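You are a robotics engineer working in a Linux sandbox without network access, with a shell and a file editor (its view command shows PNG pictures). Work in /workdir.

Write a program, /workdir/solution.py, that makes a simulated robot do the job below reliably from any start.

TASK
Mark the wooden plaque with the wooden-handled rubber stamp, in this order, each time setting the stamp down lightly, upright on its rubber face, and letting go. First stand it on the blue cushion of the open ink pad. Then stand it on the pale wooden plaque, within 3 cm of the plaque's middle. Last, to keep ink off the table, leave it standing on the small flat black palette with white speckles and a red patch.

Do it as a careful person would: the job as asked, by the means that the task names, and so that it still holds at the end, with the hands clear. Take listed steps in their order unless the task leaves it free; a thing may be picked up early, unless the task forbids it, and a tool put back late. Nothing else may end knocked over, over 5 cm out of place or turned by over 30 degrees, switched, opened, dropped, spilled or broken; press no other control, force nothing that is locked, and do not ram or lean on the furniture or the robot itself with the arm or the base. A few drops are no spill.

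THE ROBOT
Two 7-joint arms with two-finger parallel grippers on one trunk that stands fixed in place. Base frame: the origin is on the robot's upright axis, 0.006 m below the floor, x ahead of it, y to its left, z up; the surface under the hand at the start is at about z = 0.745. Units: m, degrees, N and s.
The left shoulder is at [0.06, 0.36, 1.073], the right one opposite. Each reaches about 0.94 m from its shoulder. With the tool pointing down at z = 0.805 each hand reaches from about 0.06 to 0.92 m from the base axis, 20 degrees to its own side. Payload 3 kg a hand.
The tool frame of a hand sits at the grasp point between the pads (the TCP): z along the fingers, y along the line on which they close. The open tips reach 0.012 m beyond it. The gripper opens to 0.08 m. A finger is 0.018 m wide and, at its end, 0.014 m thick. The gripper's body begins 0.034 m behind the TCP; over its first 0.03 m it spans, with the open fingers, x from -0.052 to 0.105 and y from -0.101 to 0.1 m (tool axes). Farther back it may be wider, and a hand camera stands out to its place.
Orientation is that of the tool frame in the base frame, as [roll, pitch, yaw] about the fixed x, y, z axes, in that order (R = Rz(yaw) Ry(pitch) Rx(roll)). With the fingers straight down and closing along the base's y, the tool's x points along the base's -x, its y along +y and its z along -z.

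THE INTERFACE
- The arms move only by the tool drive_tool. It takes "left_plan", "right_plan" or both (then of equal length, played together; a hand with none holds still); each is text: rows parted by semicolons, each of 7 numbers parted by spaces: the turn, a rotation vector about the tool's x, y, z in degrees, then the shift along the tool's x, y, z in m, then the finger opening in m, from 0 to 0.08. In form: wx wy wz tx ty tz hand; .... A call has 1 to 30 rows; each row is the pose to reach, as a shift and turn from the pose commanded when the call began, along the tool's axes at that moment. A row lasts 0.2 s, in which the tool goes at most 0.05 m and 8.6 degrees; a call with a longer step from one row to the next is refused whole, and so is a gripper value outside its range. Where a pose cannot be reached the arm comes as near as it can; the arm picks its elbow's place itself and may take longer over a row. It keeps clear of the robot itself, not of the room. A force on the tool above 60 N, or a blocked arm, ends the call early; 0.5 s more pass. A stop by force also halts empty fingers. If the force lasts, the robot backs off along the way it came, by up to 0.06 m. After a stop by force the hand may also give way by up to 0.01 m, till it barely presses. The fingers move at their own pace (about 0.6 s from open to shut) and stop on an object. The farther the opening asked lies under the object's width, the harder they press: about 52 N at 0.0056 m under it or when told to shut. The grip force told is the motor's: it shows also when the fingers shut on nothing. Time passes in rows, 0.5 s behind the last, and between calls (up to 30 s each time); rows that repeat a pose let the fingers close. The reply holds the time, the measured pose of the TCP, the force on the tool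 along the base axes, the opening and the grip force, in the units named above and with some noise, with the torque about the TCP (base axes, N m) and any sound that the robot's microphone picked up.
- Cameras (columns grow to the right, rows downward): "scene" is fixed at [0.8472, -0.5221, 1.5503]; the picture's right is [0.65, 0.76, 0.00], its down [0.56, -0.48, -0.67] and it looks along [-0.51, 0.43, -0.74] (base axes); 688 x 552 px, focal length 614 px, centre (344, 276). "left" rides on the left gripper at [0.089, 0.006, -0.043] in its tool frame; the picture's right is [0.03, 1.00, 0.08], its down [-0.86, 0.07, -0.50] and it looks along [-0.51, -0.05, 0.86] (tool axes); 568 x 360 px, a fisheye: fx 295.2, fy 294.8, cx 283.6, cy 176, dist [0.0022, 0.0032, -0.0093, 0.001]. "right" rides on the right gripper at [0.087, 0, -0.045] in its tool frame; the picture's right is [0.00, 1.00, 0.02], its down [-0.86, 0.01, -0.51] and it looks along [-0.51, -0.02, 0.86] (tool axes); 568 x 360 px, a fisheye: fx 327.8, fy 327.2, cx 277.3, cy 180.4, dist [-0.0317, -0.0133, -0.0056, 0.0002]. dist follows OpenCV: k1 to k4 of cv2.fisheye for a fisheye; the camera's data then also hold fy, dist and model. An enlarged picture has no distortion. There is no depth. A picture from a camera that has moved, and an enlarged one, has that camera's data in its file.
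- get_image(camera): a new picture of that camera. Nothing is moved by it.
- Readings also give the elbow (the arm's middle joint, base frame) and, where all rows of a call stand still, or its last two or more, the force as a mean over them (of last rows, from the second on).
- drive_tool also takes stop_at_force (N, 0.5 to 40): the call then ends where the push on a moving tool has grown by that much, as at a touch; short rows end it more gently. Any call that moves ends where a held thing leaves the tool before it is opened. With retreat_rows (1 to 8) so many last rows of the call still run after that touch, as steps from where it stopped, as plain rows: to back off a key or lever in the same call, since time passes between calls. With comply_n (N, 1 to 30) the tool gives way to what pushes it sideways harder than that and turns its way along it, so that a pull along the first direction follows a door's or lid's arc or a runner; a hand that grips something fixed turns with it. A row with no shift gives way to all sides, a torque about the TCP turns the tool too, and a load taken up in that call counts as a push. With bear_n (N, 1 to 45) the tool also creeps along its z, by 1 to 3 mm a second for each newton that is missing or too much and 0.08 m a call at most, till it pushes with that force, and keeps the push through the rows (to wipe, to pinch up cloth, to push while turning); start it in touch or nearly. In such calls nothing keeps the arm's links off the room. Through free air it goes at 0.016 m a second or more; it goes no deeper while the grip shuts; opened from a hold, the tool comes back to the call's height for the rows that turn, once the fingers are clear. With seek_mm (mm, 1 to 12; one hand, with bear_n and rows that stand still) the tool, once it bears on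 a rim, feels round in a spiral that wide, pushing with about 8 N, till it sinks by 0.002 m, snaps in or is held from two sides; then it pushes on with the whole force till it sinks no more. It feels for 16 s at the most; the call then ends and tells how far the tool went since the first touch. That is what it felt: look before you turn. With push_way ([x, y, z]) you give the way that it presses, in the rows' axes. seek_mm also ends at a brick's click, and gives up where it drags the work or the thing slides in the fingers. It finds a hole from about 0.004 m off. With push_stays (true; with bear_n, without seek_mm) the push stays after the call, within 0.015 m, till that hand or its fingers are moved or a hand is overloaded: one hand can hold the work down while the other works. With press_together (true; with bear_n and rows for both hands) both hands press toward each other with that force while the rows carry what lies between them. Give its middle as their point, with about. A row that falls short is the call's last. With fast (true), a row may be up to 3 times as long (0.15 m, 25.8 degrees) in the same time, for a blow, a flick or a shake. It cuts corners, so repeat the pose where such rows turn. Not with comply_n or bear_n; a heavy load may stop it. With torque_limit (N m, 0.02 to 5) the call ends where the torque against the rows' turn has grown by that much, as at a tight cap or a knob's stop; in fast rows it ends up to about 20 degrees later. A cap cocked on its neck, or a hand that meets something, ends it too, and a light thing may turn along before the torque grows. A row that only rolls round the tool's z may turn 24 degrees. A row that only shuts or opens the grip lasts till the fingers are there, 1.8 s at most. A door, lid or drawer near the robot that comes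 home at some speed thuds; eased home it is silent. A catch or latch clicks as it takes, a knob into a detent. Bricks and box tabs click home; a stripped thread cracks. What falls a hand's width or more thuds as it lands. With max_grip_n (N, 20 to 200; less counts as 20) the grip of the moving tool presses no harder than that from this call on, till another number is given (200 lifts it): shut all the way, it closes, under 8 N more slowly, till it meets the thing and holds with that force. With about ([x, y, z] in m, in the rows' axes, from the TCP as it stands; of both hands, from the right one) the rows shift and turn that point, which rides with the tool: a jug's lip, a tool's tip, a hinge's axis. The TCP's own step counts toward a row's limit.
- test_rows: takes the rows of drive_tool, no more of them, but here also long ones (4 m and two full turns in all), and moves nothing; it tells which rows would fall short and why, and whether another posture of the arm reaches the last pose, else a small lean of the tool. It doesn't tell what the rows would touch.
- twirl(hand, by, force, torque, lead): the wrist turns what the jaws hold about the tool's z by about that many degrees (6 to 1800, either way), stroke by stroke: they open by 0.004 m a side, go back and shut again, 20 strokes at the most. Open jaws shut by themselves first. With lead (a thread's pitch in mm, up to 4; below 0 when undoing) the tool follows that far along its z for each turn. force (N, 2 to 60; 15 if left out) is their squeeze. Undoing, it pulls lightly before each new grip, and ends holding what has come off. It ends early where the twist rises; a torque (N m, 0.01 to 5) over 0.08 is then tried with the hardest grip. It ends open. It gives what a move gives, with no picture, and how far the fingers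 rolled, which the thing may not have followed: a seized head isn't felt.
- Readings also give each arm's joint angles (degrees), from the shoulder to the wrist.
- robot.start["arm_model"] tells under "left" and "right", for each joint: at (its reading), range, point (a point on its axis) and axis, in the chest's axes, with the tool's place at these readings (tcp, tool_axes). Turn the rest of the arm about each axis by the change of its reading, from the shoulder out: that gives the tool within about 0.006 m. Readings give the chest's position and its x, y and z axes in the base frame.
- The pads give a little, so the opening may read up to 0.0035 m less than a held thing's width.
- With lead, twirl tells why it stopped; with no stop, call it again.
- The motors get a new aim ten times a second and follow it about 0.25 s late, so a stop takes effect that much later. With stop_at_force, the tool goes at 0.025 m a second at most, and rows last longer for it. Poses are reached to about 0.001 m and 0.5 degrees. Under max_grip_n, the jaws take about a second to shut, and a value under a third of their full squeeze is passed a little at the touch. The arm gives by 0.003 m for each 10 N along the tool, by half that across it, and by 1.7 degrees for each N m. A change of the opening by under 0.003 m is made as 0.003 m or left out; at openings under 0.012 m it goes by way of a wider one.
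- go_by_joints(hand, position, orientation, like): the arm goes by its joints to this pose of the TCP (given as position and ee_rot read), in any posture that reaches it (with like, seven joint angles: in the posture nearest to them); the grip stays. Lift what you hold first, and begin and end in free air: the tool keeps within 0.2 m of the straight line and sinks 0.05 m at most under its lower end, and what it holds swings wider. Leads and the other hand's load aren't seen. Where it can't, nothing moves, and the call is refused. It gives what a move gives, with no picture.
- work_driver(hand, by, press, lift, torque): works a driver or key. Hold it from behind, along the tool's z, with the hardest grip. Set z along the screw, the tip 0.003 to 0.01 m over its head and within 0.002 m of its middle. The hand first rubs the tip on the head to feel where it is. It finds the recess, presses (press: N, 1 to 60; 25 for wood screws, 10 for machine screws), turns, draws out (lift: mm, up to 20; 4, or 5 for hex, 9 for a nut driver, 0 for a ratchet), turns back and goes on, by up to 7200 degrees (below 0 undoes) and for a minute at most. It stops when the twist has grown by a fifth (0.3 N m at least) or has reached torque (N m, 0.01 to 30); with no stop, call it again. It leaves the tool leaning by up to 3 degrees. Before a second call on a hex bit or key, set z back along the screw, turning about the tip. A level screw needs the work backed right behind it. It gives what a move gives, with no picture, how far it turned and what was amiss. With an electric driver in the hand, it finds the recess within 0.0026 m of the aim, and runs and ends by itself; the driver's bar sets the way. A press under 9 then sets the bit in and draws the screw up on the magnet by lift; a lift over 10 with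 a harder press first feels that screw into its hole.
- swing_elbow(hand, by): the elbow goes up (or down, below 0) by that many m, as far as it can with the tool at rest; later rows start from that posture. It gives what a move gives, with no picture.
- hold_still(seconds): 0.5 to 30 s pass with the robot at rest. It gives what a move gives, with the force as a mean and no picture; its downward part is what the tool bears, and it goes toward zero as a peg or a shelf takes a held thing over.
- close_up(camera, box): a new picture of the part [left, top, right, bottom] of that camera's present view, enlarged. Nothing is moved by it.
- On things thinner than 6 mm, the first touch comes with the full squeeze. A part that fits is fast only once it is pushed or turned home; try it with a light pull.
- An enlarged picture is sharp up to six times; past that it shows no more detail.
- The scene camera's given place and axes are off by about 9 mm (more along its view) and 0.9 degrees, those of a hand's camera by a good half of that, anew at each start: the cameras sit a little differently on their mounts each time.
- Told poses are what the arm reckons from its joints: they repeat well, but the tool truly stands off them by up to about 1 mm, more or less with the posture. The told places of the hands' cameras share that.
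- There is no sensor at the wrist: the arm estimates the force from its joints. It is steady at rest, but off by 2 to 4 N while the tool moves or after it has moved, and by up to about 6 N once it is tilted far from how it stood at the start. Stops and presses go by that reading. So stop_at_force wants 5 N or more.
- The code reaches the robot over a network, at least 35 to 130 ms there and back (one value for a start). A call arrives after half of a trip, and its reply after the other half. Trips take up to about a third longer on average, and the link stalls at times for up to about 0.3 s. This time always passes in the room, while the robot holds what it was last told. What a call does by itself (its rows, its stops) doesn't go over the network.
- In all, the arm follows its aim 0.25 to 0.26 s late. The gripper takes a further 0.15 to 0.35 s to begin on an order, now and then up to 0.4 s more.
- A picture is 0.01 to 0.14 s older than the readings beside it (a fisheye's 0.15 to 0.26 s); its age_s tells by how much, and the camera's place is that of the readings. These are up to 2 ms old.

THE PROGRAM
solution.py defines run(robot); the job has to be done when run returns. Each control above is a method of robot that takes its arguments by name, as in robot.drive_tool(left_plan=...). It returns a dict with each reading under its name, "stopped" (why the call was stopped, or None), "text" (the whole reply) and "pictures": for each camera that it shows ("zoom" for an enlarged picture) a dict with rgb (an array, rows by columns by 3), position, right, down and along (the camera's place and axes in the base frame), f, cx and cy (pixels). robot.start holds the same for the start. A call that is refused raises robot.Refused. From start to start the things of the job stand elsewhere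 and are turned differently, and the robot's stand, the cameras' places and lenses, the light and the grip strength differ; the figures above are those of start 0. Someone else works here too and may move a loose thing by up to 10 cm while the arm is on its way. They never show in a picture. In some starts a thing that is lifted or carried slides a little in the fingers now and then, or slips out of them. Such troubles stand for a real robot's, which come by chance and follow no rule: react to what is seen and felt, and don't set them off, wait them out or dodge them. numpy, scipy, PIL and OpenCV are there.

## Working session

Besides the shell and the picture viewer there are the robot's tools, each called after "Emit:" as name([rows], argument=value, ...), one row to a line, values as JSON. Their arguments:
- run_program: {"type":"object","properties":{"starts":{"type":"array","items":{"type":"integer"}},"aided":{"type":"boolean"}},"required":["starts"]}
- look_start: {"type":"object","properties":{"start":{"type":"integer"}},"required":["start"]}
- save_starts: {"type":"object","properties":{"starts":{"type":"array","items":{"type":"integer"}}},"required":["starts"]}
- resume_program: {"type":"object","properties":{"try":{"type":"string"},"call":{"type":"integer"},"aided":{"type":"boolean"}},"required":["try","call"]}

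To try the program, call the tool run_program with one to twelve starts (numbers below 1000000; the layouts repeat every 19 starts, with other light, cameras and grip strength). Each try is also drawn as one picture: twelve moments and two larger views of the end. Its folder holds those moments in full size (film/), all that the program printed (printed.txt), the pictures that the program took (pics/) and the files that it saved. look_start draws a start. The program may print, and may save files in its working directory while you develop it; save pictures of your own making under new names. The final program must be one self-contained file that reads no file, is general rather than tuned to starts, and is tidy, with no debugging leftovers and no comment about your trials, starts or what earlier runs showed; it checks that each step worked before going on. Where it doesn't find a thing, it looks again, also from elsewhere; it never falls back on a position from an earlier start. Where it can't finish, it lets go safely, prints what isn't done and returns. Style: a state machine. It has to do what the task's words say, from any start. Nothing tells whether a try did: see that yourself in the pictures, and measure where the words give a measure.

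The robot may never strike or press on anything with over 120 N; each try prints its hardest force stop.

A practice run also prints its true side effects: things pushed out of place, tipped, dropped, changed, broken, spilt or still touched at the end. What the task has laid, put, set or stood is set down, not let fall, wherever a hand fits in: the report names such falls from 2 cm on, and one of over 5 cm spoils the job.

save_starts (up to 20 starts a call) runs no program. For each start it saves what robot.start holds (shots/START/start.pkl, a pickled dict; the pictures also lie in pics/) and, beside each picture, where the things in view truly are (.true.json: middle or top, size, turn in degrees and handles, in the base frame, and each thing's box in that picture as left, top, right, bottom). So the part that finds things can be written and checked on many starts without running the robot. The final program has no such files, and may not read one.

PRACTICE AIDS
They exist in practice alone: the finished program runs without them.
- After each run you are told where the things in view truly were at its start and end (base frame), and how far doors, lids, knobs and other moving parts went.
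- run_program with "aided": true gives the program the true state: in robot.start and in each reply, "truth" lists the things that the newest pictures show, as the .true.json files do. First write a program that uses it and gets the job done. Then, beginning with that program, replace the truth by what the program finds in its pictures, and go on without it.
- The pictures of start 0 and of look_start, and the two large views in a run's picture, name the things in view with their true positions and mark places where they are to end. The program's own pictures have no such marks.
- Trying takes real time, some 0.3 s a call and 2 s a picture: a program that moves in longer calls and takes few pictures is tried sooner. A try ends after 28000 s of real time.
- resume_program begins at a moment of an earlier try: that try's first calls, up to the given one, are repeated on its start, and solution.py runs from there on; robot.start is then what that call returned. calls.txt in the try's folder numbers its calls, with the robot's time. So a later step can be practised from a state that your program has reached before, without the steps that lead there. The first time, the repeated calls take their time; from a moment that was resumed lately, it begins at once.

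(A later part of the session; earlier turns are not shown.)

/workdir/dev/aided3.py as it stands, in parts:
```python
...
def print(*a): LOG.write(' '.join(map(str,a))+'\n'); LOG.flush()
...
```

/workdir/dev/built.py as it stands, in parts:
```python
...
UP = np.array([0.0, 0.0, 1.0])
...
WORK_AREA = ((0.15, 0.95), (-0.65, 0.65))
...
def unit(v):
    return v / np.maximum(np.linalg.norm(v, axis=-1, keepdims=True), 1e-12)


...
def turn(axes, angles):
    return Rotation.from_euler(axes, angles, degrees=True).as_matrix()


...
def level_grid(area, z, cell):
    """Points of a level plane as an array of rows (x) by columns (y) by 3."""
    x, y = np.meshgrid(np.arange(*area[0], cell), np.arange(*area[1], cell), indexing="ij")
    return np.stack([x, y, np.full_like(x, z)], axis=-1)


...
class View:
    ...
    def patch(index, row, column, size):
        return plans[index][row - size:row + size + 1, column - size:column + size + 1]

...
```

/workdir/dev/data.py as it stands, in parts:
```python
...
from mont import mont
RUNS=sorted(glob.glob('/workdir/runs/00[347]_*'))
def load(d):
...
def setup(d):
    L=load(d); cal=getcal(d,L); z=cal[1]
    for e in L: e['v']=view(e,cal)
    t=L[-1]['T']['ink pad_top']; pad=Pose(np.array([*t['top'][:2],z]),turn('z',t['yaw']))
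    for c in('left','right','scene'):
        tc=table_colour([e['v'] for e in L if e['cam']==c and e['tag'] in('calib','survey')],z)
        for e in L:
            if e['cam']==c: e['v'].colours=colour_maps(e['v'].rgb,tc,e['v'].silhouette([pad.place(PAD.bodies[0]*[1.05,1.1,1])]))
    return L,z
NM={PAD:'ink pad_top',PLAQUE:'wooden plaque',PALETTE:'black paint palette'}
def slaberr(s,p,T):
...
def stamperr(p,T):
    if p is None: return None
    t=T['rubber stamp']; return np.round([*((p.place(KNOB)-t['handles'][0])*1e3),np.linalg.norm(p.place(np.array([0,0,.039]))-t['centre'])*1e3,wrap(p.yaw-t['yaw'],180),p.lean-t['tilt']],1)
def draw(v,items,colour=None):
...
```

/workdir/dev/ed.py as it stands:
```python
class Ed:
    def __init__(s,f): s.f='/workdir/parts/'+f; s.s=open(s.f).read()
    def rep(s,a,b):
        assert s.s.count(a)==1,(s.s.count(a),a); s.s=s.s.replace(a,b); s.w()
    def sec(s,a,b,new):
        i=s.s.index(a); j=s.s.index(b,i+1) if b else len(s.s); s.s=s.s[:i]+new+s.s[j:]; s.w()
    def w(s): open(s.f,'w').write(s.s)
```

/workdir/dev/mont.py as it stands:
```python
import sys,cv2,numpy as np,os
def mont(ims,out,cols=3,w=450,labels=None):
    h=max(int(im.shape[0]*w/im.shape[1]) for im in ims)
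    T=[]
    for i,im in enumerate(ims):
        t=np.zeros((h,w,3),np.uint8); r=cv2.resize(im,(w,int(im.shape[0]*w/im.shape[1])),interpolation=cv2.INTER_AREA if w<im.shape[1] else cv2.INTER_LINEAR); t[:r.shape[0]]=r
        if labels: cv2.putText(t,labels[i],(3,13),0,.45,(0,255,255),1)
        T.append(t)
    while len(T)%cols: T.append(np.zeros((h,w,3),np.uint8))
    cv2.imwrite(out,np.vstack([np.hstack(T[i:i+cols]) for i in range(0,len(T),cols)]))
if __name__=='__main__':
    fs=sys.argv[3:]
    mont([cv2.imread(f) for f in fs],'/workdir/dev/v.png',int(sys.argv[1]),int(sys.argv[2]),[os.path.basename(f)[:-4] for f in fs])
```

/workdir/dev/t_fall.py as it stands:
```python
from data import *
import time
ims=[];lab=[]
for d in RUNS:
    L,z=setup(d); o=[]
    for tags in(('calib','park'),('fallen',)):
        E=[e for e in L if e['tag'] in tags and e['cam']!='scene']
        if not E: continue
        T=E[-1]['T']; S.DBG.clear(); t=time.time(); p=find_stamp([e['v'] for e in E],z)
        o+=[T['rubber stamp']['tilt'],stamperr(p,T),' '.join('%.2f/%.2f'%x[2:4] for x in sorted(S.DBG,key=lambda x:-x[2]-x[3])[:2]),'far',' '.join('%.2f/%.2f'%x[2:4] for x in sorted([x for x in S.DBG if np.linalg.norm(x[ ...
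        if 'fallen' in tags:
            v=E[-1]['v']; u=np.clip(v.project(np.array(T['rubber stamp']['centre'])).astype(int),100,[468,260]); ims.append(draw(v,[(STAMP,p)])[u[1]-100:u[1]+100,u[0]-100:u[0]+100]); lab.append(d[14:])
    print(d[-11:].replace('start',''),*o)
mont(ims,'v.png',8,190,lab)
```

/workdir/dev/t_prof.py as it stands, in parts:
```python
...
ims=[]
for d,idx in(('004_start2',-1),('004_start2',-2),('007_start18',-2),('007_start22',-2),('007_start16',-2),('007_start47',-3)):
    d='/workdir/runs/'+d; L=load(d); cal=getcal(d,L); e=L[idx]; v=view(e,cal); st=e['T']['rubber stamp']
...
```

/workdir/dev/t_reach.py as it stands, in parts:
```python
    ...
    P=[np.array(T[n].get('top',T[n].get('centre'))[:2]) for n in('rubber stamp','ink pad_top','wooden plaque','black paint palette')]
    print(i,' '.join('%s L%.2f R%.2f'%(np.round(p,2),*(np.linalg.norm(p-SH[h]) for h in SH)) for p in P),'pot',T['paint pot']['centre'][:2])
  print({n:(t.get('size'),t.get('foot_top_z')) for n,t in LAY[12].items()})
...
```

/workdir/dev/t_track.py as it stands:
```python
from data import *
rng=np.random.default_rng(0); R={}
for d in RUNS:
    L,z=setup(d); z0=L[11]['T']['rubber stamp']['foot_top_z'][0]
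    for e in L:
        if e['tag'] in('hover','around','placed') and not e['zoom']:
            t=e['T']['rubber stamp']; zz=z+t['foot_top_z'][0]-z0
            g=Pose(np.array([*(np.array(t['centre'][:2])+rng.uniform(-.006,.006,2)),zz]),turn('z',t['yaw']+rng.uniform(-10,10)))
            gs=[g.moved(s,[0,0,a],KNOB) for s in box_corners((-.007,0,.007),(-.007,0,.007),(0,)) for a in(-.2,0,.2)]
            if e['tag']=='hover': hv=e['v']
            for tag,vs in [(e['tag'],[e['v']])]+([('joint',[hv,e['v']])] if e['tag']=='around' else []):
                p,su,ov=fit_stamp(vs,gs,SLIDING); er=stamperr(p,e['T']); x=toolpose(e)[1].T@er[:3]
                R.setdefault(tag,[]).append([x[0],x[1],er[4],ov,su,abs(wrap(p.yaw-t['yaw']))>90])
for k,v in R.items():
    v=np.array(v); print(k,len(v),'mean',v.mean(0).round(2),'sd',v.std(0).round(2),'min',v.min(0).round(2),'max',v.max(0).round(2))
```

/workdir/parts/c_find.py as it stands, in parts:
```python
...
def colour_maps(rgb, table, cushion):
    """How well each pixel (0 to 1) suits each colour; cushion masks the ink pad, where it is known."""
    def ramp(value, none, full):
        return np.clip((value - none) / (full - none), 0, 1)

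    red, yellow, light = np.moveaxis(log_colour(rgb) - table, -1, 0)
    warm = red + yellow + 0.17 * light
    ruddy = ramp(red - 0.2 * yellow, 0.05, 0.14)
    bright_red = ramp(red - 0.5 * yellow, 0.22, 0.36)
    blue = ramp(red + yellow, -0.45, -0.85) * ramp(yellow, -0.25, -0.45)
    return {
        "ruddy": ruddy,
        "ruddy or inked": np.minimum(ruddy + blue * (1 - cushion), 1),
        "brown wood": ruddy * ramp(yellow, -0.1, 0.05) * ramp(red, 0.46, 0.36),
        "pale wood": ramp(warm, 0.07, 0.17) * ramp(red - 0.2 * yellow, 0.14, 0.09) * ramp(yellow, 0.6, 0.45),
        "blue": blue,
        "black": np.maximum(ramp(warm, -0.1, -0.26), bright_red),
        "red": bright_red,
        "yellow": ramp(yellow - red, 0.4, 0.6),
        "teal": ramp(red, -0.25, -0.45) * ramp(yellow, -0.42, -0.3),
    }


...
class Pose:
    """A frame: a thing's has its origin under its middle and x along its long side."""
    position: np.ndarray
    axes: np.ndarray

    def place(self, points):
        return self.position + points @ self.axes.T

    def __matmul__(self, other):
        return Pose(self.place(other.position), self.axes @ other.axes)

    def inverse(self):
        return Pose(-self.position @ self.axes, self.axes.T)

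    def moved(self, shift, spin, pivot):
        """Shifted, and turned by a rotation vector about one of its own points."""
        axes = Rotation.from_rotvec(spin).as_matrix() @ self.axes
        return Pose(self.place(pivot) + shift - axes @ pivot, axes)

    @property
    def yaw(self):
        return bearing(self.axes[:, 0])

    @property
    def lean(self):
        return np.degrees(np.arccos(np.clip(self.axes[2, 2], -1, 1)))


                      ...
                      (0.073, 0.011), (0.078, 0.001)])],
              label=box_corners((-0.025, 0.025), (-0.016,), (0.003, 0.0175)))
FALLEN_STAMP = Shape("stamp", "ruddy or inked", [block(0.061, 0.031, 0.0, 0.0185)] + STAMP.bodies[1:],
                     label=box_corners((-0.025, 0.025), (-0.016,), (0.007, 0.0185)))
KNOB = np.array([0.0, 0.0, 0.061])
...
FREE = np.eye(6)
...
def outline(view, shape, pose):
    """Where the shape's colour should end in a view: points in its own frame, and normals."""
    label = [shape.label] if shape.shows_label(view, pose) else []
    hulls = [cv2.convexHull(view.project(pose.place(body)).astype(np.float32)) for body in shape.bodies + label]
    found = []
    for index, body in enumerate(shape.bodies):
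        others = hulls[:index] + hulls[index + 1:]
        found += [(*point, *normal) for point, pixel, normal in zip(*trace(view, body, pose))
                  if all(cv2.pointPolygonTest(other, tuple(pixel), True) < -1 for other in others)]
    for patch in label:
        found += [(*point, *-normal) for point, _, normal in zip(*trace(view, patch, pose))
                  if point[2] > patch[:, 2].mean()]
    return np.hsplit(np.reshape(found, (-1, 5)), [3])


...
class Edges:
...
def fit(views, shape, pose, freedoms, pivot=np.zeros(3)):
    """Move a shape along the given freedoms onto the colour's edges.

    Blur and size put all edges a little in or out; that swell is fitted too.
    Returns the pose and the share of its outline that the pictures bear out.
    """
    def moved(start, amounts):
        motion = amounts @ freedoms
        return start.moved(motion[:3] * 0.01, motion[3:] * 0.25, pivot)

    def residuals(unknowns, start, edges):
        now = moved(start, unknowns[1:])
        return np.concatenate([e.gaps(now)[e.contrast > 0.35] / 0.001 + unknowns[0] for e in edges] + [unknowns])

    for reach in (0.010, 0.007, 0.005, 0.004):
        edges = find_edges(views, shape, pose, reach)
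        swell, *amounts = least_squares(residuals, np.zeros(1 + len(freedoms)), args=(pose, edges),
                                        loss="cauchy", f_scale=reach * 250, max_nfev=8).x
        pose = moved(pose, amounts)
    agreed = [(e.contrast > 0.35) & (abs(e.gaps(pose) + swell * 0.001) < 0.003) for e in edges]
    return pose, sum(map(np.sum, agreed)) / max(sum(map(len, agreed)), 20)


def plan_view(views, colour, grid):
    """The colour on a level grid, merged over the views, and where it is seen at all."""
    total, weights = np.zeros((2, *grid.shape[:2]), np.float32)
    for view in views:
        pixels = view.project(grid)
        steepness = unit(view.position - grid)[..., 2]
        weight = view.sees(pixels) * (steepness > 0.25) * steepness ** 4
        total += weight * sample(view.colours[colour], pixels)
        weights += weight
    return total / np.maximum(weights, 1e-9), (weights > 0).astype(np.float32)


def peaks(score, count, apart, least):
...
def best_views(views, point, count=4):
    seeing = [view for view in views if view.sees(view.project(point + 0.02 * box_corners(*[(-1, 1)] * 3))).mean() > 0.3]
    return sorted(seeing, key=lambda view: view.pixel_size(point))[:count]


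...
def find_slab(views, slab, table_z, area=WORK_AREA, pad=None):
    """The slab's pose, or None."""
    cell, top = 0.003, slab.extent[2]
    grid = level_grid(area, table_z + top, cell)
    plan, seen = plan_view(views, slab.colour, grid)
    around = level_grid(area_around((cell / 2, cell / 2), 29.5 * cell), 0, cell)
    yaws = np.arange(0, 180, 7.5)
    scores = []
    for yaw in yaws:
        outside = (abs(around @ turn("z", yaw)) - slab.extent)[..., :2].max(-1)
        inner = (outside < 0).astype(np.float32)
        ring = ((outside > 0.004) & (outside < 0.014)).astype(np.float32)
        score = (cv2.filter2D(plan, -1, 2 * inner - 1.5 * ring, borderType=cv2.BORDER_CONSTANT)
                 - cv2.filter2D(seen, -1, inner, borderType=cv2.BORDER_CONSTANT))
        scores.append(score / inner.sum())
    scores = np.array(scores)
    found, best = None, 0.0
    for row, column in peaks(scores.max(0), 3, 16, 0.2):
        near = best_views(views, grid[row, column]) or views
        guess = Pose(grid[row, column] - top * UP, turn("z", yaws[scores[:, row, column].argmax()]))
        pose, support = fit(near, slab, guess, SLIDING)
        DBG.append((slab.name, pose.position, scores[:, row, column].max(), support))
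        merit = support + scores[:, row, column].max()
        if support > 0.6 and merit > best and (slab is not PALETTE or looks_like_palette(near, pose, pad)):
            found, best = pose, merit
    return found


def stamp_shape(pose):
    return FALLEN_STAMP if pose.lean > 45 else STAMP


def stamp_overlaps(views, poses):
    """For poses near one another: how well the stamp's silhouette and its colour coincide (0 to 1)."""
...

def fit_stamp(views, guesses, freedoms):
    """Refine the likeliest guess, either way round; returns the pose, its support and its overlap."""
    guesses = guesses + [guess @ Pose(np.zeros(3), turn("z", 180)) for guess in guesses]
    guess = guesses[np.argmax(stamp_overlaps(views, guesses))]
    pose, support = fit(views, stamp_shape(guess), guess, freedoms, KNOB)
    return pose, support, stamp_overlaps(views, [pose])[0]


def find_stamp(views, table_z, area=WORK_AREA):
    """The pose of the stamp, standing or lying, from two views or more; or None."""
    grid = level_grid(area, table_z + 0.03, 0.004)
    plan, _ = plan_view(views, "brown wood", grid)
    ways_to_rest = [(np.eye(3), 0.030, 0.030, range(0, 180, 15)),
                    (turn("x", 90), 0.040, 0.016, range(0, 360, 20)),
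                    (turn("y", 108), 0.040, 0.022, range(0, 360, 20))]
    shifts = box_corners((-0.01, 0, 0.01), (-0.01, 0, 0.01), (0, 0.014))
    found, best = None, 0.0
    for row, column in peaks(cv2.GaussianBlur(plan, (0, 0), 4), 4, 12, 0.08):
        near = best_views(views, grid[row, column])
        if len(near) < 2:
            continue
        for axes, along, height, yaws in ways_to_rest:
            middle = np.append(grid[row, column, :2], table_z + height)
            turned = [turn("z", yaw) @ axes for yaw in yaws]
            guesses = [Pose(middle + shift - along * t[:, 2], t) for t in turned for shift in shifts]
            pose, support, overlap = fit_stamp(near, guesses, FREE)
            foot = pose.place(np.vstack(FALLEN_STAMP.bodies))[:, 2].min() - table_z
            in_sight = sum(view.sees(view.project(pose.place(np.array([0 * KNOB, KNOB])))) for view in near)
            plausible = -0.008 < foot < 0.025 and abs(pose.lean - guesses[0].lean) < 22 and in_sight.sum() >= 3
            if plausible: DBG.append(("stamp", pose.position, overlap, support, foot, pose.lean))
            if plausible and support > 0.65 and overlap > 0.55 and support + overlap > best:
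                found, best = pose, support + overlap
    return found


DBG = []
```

View /workdir/dev/v.png

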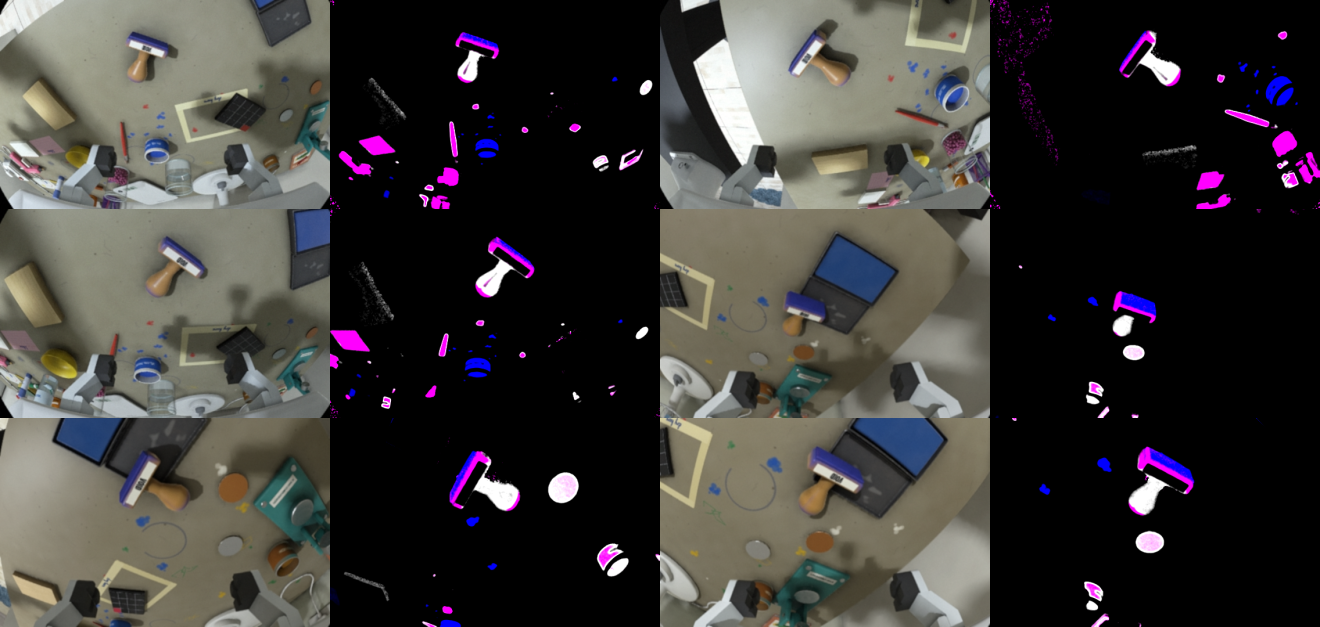

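```bash
cd /workdir/dev && python - <<'E'
from ed import *
e=Ed('c_find.py')
e.sec('def fit_stamp','def find_stamp','''def fit_stamp(views, guesses, freedoms):
    """Refine the likeliest guess, either way round; returns the pose, its support and its overlap."""
    guesses = guesses + [guess @ Pose(np.zeros(3), turn("z", 180)) for guess in guesses]
    for step in (1.0, 1.0, 0.7, 0.7, 0.5, 0.5, 0.3, 0.0):
        guess = guesses[np.argmax(stamp_overlaps(views, guesses))]
        guesses = [guess] + [guess.nudged(sign * step * way, KNOB) for way in freedoms for sign in (-1, 1)]
    pose, support = fit(views, stamp_shape(guess), guess, freedoms, KNOB)
    return pose, support, stamp_overlaps(views, [pose])[0]


''')
e.rep('''    @property
    def yaw''','''    def nudged(self, motion, pivot):
        """Moved by six amounts, in steps of 1 cm and of a quarter radian."""
        return self.moved(motion[:3] * 0.01, motion[3:] * 0.25, pivot)

    @property
    def yaw''')
e.sec('    def moved(start, amounts):','    def residuals(unknowns','')
e.rep('now = moved(start, unknowns[1:])','now = start.nudged(unknowns[1:] @ freedoms, pivot)')
e.rep('pose = moved(pose, amounts)','pose = pose.nudged(amounts @ freedoms, pivot)')
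e.rep('(turn("x", 90), 0.040','(turn("x", 90), 0.044')
e.rep('(turn("y", 108), 0.040','(turn("y", 108), 0.044')
e.rep('table_z + 0.03, 0.004','table_z + 0.024, 0.004')
E
python t_fall.py | sed -E 's/ +/ /g; s/ [0-9.]+\/[0-9.]+ far/ far/g'; python t_track.py
```

```text
003_12 0 [ 1.3 -0. -0.8 1. -0. 2.2] 0.83/0.95 far 0.64/0.43 2.1|
/003_3 0 [ 0.1 1.4 0.1 1.6 -0.7 0.4] 0.85/0.96 far 0.38/0.47 2.0|
/003_5 0 [ 1.8 -0.8 -3.7 3.7 0.4 4.2] 0.75/0.90 far 0.64/0.76 1.9|
/004_0 0 [ 2.2 0.4 -0.4 1.7 0.9 1.5] 0.86/0.96 far 0.48/0.56 1.9| 108 [ 1.1 0.1 4.8 5.4 -13.9 2.1] 0.63/0.79 far 0.9|
/004_1 0 [-0.5 0.4 -0.6 0.7 -0.3 2.4] 0.87/0.88 far 0.48/0.51 2.1| 0 [-0.8 -0.6 -0.6 1.1 -0.2 0.5] 0.87/0.96 far 1.1|
004_10 0 [ 0.5 0.9 -0.9 1.4 -1.2 0.1] 0.90/0.98 far 0.50/0.62 1.9| 0 [ 0.2 0.8 0.6 1. -0.4 0.5] far 1.1|
004_11 0 [ 0.3 -1.3 0.5 1.3 0. 1. ] 0.87/0.97 far 0.47/0.51 2.0| 0 [ 0.6 -0.4 1.8 2.3 -0.4 1.6] 0.78/0.93 far 0.9|
004_13 0 [ 0.2 0.7 -1.9 2.2 -1.5 1.8] 0.83/0.83 far 0.60/0.60 2.1| 89 [ 0.5 -0.2 -3.4 3.1 0.6 0. ] 0.80/0.96 far 1.0|
004_14 0 [ 1.6 1.4 -2.1 2.7 -0.4 1. ] 0.86/0.95 far 0.48/0.47 1.9| 0 [ 0.5 1.7 1.1 2.1 -1.1 0.9] 0.85/0.90 far 1.4|
/004_2 0 [ 2. -1.4 -0.8 2.9 0.5 0.4] 0.87/0.97 far 0.63/0.56 1.9| 89 [-3.2 -1.1 4.4 3.8 1.6 -5.3] 0.72/0.95 far 0.6|
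/004_4 0 [-0.2 0.1 -1.9 2. -0.4 1.3] far 1.4| 89 [-1.9 0.2 2.9 1.7 0.3 -8.1] 0.69/0.88 far 0.43/0.36 1.2|
/004_6 0 [ 0.2 0.5 0.3 0.9 -0.4 1. ] 0.88/0.92 far 0.57/0.60 2.1| 89 [-0.1 0.1 -2.4 1.6 0.5 3.8] 0.83/0.94 far 0.30/0.34 0.6|
/004_7 0 [ 1.1 -0.2 0.9 1.7 -1.2 2.3] 0.82/0.95 far 0.48/0.35 1.9| 108 None far 0.0|
/004_8 0 [-0.3 0.9 0. 1.1 0. 1.1] 0.83/0.97 far 0.59/0.44 2.2| 0 [-0.4 0.6 2.5 2.6 -0.5 0.4] 0.88/0.96 far 0.8|
/004_9 0 [-1.1 -0.8 -2.3 2.3 -1.3 2.2] 0.81/0.93 far 0.51/0.45 1.9| 99 [-0.5 -0.7 0.4 1.7 -0.8 -2.8] 0.69/0.84 far 0.58/0.79 1.6|
/007_0 0 [ 1.9 -0.2 -0.4 1.5 1. 1.4] 0.86/0.95 far 0.56/0.45 1.9| 89 [ 2.1 -0.9 1.2 2.5 0.4 -2. ] 0.77/0.96 far 0.4|
007_15 0 [ 0.1 0.3 -2.6 2.7 -0.4 0.7] 0.84/0.98 far 0.56/0.63 2.0| 89 [-1.2 1.1 2.6 1.1 0.6 -7.8] 0.61/0.84 far 1.0|
007_16 0 [ 0.7 -2.3 -1.3 2.9 -0.2 0.6] 0.82/0.88 far 0.52/0.51 2.1| 89 None far 0.3|
007_17 0 [ 1.5 -1.1 -0. 1.8 -0.9 0.4] 0.90/0.94 far 0.40/0.27 1.6| 108 [ 1.2 -1.4 0.9 0.7 -0.7 -1.6] far 0.8|
007_18 0 [ 0.9 0.8 -0.1 1.7 -0.7 0.9] 0.91/0.99 far 0.65/0.61 2.1| 89 None far 0.54/0.51 1.2|
007_22 0 [ 1.4 -0. -1.1 1.7 -0.4 0.2] 0.89/0.98 far 0.43/0.52 2.1| 89 [-0.2 -0.2 -0.4 0.5 -0.3 2.5] 0.69/0.94 far 0.7|
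007_24 0 [ 3. -0.5 -3.2 3.6 1.2 3.9] 0.78/0.94 far 0.55/0.50 1.7| 0 [-0.4 0.8 1.8 2.2 0.5 1. ] 0.79/0.96 far 1.7|
007_31 0 [-0.8 0.2 1.9 2.1 3.8 2.4] 0.83/0.83 far 0.61/0.50 2.1| 89 [-0.2 0.3 2. 1.2 0.3 -1.3] 0.85/0.95 far 0.6|
007_47 0 [-0.7 1.8 -0.5 1.7 0.1 1.3] 0.90/0.96 far 0.51/0.57 2.0| 89 [-0.1 1.4 2.3 1.2 0.8 -8. ] far 0.7|
/007_6 0 [ 0.2 0.3 0.1 0.7 -0.4 1. ] 0.88/0.92 far 0.51/0.63 2.0| 89 [-0.5 0. 1.2 1.6 0. -6.2] 0.72/0.89 far 0.65/0.66 1.4|
hover 71 mean [-0.65  0.03  0.15  0.85  0.96  0.27] sd [1.2  1.03 1.49 0.05 0.03 0.44] min [-5.36 -1.93 -5.8   0.71  0.87  0.  ] max [1.77 2.8  4.1  0.92 1.   1.  ]
around 71 mean [1.92 0.06 0.33 0.79 0.91 0.15] sd [1.2  1.03 1.52 0.06 0.06 0.36] min [-1.59 -1.96 -3.3   0.66  0.72  0.  ] max [4.92 2.19 8.2  0.87 0.98 1.  ]
joint 71 mean [0.17 0.02 0.07 0.83 0.93 0.15] sd [0.96 0.99 1.34 0.04 0.04 0.36] min [-2.06 -1.95 -5.3   0.72  0.76  0.  ] max [2.23 2.4  2.7  0.9  1.   1.  ]
placed 65 mean [-0.32 -0.01  0.22  0.81  0.94  0.35] sd [1.   1.02 1.72 0.06 0.05 0.48] min [-2.88 -2.46 -5.1   0.57  0.72  0.  ] max [2.02 2.5  4.1  0.92 1.   1.  ]
```

```bash
cd /workdir/dev && python - <<'E'
from ed import *
e=Ed('c_find.py')
e.rep('''    guesses = guesses + [guess @ Pose(np.zeros(3), turn("z", 180)) for guess in guesses]
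    for step in (1.0, 1.0, 0.7, 0.7, 0.5, 0.5, 0.3, 0.0):
''','''    for step in (1.0, 1.0, 0.7, 0.7, 0.5, 0.5, 0.3, 0.0):
        guesses = guesses + [guess @ Pose(np.zeros(3), turn("z", 180)) for guess in guesses]
''')
from data import *
for d in('007_start16','007_start18'):
    L,z=setup('/workdir/runs/'+d)
    E=[e for e in L if e['tag']=='fallen' and e['cam']!='scene']; vs=[e['v'] for e in E]
    for e in E: print(e['T']['rubber stamp'])
    grid=level_grid(WORK_AREA,z+.024,.004); plan,_=plan_view(vs,'brown wood',grid); b=cv2.GaussianBlur(plan,(0,0),4)
    for r,c in peaks(b,4,12,.08): print(grid[r,c],b[r,c],len(best_views(vs,grid[r,c])))
    t=e['T']['rubber stamp']; a=unit(np.subtract(t['handles'][0],t['centre'])); x=unit(np.cross(UP,a)); R=np.array([x,np.cross(a,x),a]).T; g=Pose(t['handles'][0]-a*.061,R)
    print([stamp_overlaps([v],[g,g@Pose(np.zeros(3),turn('z',180))]) for v in vs]); p,su,ov=fit_stamp(vs,[g],FREE); print(stamperr(p,e['T']),su,ov)
E
```

```text
{'name': 'rubber stamp', 'centre': [0.437, -0.004, 0.747], 'size': [0.062, 0.032, 0.078], 'yaw': -124.0, 'tilt': 89, 'foot_top_z': [0.731, 0.763], 'handles': [[0.455, -0.016, 0.747]]}
{'name': 'rubber stamp', 'centre': [0.437, -0.004, 0.747], 'size': [0.062, 0.032, 0.078], 'yaw': -124.0, 'tilt': 89, 'foot_top_z': [0.731, 0.763], 'handles': [[0.455, -0.016, 0.747]]}
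{'name': 'rubber stamp', 'centre': [0.437, -0.004, 0.747], 'size': [0.062, 0.032, 0.078], 'yaw': -124.0, 'tilt': 89, 'foot_top_z': [0.731, 0.763], 'handles': [[0.455, -0.016, 0.747]]}
[0.946      0.434      0.75402568] 0.6442183 1
[0.554      0.35       0.75402568] 0.55756146 2
[0.862      0.41       0.75402568] 0.5141006 1
[0.946      0.506      0.75402568] 0.5017098 1
[array([0.62607416, 0.72983471]), array([0.6006208 , 0.69055727]), array([0.60815518, 0.70862515])]
[-0.5 -0.8  2.4  1.3 -1.  -8.5] 0.8599348534201955 0.7009538638567857
{'name': 'rubber stamp', 'centre': [0.503, 0.054, 0.751], 'size': [0.062, 0.032, 0.078], 'yaw': -70.0, 'tilt': 89, 'foot_top_z': [0.735, 0.768], 'handles': [[0.524, 0.062, 0.751]]}
{'name': 'rubber stamp', 'centre': [0.503, 0.054, 0.751], 'size': [0.062, 0.032, 0.078], 'yaw': -70.0, 'tilt': 89, 'foot_top_z': [0.735, 0.768], 'handles': [[0.524, 0.062, 0.751]]}
{'name': 'rubber stamp', 'centre': [0.503, 0.054, 0.751], 'size': [0.062, 0.032, 0.078], 'yaw': -70.0, 'tilt': 89, 'foot_top_z': [0.735, 0.768], 'handles': [[0.524, 0.062, 0.751]]}
[0.946      0.102      0.75942554] 0.6560207 1
[0.51       0.058      0.75942554] 0.5447864 3
[0.61       0.138      0.75942554] 0.5052648 3
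[ 0.834      -0.49        0.75942554] 0.41444197 2
[array([0.64642903, 0.68833825]), array([0.59563688, 0.62790332]), array([0.67417266, 0.68384788])]
[ 0.2  1.4  2.   2.6  0.2 -7.9] 0.8198757763975155 0.6696772789950117
```

```bash
cd /workdir/dev && python - <<'E'
from ed import *
e=Ed('c_find.py')
e.rep('if point[2] > patch[:, 2].mean()]','if point[2] > 0.0068]')
e.rep('(0.007, 0.0185)','(0.007, 0.0172)')
e.rep('(0.003, 0.0175)','(0.003, 0.017)')
e.rep('''merged over the views, and where it is seen at all."""
    total, weights = np.zeros((2,''','''merged over the views, and how many of them see each cell."""
    total, weights, count = np.zeros((3,''')
e.rep('''        weights += weight
    return total / np.maximum(weights, 1e-9), (weights > 0).astype(np.float32)''','''        weights += weight
        count += weight > 0
    return total / np.maximum(weights, 1e-9), count''')
e.rep('plan, seen = plan_view(views, slab.colour, grid)','plan, count = plan_view(views, slab.colour, grid)')
e.rep('cv2.filter2D(seen, -1','cv2.filter2D(np.minimum(count, 1), -1')
e.rep('plan, _ = plan_view(views, "brown wood", grid)','plan, count = plan_view(views, "brown wood", grid)')
e.rep('peaks(cv2.GaussianBlur(plan, (0, 0), 4), 4, 12, 0.08)','peaks(cv2.GaussianBlur(plan * (count > 1), (0, 0), 4), 5, 12, 0.12)')
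E
python t_fall.py | sed -E 's/ +/ /g; s/(\/[0-9.]+) [0-9.]+\/[0-9.]+ far/\1 far/g'; python t_track.py
```

```text
003_12 0 [ 1.4 -0.1 -0.7 1. 0. 2.3] 0.83/0.95 far 0.61/0.71 2.8|
/003_3 0 [ 0.1 1.5 0.3 1.6 -0.9 0.3] 0.85/0.96 far 0.59/0.76 2.6|
/003_5 0 [ 1.8 -0.8 -3.5 3.5 0.6 4.2] 0.76/0.89 far 0.61/0.70 2.5|
/004_0 0 [ 2.2 0.4 -0.3 1.7 0.9 1.5] 0.86/0.94 far 0.57/0.70 2.5| 108 [ 1.3 -0.1 4. 4.3 -14.2 0.9] 0.63/0.81 far 1.3|
/004_1 0 [-0.1 0.3 -1.6 1.6 -0.7 0.3] 0.90/0.97 far 0.48/0.51 2.8| 0 [-0.9 -0.7 -0.4 1. -0.4 0.6] 0.87/0.95 far 2.1|
004_10 0 [ 0.5 0.9 -0.9 1.4 -1.1 0.1] 0.91/0.98 far 0.51/0.58 2.4| 0 [ 0.2 0.8 0.6 1. -0.4 0.5] 0.89/1.00 far 0.9|
004_11 0 [ 0.3 -1.3 0.4 1.2 0.1 0.8] 0.88/0.97 far 0.47/0.51 2.7| 0 [ 0.9 -0.3 0.3 1.2 0.3 0.6] 0.81/0.94 far 0.9|
004_13 0 [ 0.4 0.8 -2.7 2.8 0.3 1.1] 0.89/0.94 far 0.64/0.59 2.7| 89 [ 0.5 -0.2 -3.4 3.1 0.6 0. ] 0.80/0.96 far 0.58/0.57 1.1|
004_14 0 [ 1.5 1.4 -1.9 2.7 -0.5 0.8] 0.86/0.95 far 0.43/0.52 2.4| 0 [ 0.6 1.8 0.7 1.9 -1.6 0.6] 0.89/0.96 far 0.38/0.37 2.0|
/004_2 0 [ 2. -1.4 -0.8 2.9 0.5 0.4] 0.87/0.97 far 0.63/0.56 2.6| 89 [-2.2 -1.2 3.2 3.2 0.4 -2. ] 0.76/0.97 far 1.0|
/004_4 0 [-0.2 0.1 -1.8 1.9 -0.2 1.2] 0.89/0.97 far 2.9| 89 [-1. -0.1 1.7 1.5 0.4 -3.4] 0.73/0.89 far 0.9|
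/004_6 0 [ 0.3 0.4 -0.3 0.8 -0.2 0.6] 0.90/0.97 far 0.56/0.59 2.6| 89 [-0.1 0.1 -2.4 1.6 0.5 3.8] 0.83/0.94 far 1.0|
/004_7 0 [ 1.1 -0.2 0.9 1.7 -1.2 2.3] 0.82/0.95 far 0.53/0.55 2.5| 108 None 0.40/0.62 far 0.40/0.62 1.6|
/004_8 0 [-0.3 0.9 0. 1.1 0. 1.1] 0.83/0.97 far 0.59/0.44 2.8| 0 [-0.2 0.9 1.1 1.3 -0.2 0.5] 0.88/0.96 far 0.9|
/004_9 0 [-1.1 -0.8 -2.3 2.3 -1.3 2.2] 0.81/0.93 far 0.51/0.45 2.5| 99 [-0.5 -0.7 0.5 1.4 -0.5 -1.9] 0.69/0.86 far 0.56/0.60 2.1|
/007_0 0 [ 1.9 -0.2 -0.2 1.5 0.9 1.1] 0.86/0.93 far 0.57/0.74 2.5| 89 [ 2.1 -0.9 1.2 2.5 0.4 -2. ] 0.77/0.96 far 0.5|
007_15 0 [ 0.2 0.3 -2.6 2.7 -0.4 0.7] 0.84/0.97 far 0.56/0.63 2.6| 89 [-1.7 0.9 3.7 2.7 0.3 -5.6] 0.64/0.84 far 0.68/0.68 1.4|
007_16 0 [ 0.7 -2.3 -1.9 3.2 -0.7 0.2] 0.87/0.96 far 0.51/0.42 2.6| 89 [ 0.1 -1.2 1.3 1. -0.7 -4.2] 0.73/0.84 far 0.7|
007_17 0 [ 1.5 -1.1 -0.1 1.8 -1. 0.4] 0.90/0.95 far 0.40/0.29 2.0| 108 [ 0.8 -0.9 2. 1.4 -1.8 -1.4] 0.73/0.89 far 0.9|
007_18 0 [ 0.9 0.8 -0. 1.7 -0.6 1. ] 0.91/0.99 far 0.68/0.67 2.7| 89 [-0.4 1.2 1. 1.8 -0.4 -2.2] 0.71/0.93 far 0.71/0.73 1.5|
007_22 0 [ 1.4 -0. -1. 1.7 -0.4 0.2] 0.89/0.97 far 0.50/0.46 2.6| 89 [ 0.5 0.9 1.5 1.4 -0.2 -0.4] 0.75/0.91 far 1.1|
007_24 0 [ 3.1 -0.5 -3.1 3.6 1. 3.8] 0.78/0.94 far 0.55/0.50 2.3| 0 [-0.4 0.7 1.9 2.2 0.4 1. ] 0.79/0.96 far 0.9|
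007_31 0 [-0.2 0. 0.7 1. 0.1 1.5] 0.88/0.97 far 0.58/0.73 2.6| 89 [-0.2 0.3 2. 1.2 0.3 -1.3] 0.85/0.95 far 0.6|
007_47 0 [-0.7 1.8 -0.5 1.7 0.1 1.3] 0.90/0.96 far 0.54/0.48 2.6| 89 [ 0.6 1.1 1.5 1.1 0.2 -4.4] 0.76/0.92 far 0.8|
/007_6 0 [ 0.2 0.3 -0.5 0.8 -0.4 0.6] 0.90/0.98 far 0.56/0.60 2.6| 89 [-0.6 -0. 1.5 0.5 0.1 -3.6] 0.73/0.89 far 0.44/0.31 1.6|
hover 71 mean [-0.43  0.01  0.09  0.86  0.96  0.08] sd [1.02 0.98 1.06 0.05 0.02 0.28] min [-2.72 -1.78 -2.9   0.71  0.89  0.  ] max [1.77 2.8  2.3  0.92 1.   1.  ]
around 71 mean [1.84 0.06 0.3  0.79 0.91 0.13] sd [1.19 1.03 1.45 0.06 0.05 0.33] min [-1.59 -2.13 -1.4   0.63  0.74  0.  ] max [4.49 2.29 8.2  0.87 0.98 1.  ]
joint 71 mean [0.14 0.04 0.12 0.83 0.94 0.01] sd [0.94 0.96 1.   0.04 0.02 0.12] min [-1.97 -1.79 -1.8   0.72  0.86  0.  ] max [2.16 2.4  2.5  0.89 1.   1.  ]
placed 65 mean [-0.12 -0.02  0.12  0.82  0.94  0.08] sd [0.84 1.02 1.19 0.07 0.04 0.27] min [-2.3  -2.5  -2.4   0.57  0.76  0.  ] max [2.02 2.5  4.1  0.92 1.   1.  ]
```

```bash
cd /workdir/dev && python - <<'E'
from ed import *
e=Ed('c_find.py')
e.rep('support > 0.65 and overlap > 0.55','support > 0.75 and overlap > 0.55')
e.rep('''        "yellow": ramp(yellow - red, 0.4, 0.6),''','''        "vivid": np.maximum(ramp(yellow - red, 0.4, 0.6), blue * (1 - cushion)),''')
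e.rep('DBG = []','''def find_blobs(views, colour, table_z):
    """Places (x, y) taken up by things of a colour that are larger than a splash of paint."""
    grid = level_grid(WORK_AREA, table_z + 0.025, 0.005)
    plan, _ = plan_view(views, colour, grid)
    return grid[cv2.GaussianBlur(plan, (0, 0), 2.4) > 0.38][:, :2]


DBG = []''')
from data import *
ims=[];lab=[]
for d in RUNS[:20]:
    L,z=setup(d); E=[e for e in L if e['tag'] in('calib','park')]; vs=[e['v'] for e in E]; T=E[-1]['T']
    im=np.zeros((200,325,3),np.uint8); P=lambda p:(int((.65-p[1])*250),int((.95-p[0])*250))
    for c,col in(('vivid',(255,100,0)),('teal',(150,150,0))):
        for p in find_blobs(vs,c,z): cv2.circle(im,P(p),1,col,-1)
    for n,r,col in(('paint pot',.028,(255,255,255)),('yellow bowl',.051,(0,255,255)),('ink pad_top',.03,(0,0,255)),('wooden plaque',.04,(100,180,220)),('black paint palette',.04,(90,90,90)),('rubber stamp',.02,(0,120,255))):
        if n in T: cv2.circle(im,P(T[n].get('top',T[n].get('centre'))),int(r*250),col,1)
    cv2.circle(im,P(T['embosser lever']['handles'][0]),3,(0,255,0),-1)
    ims.append(im); lab.append(d[14:])
mont(ims,'v.png',4,325,lab)
E
```

```text
(no output)
```

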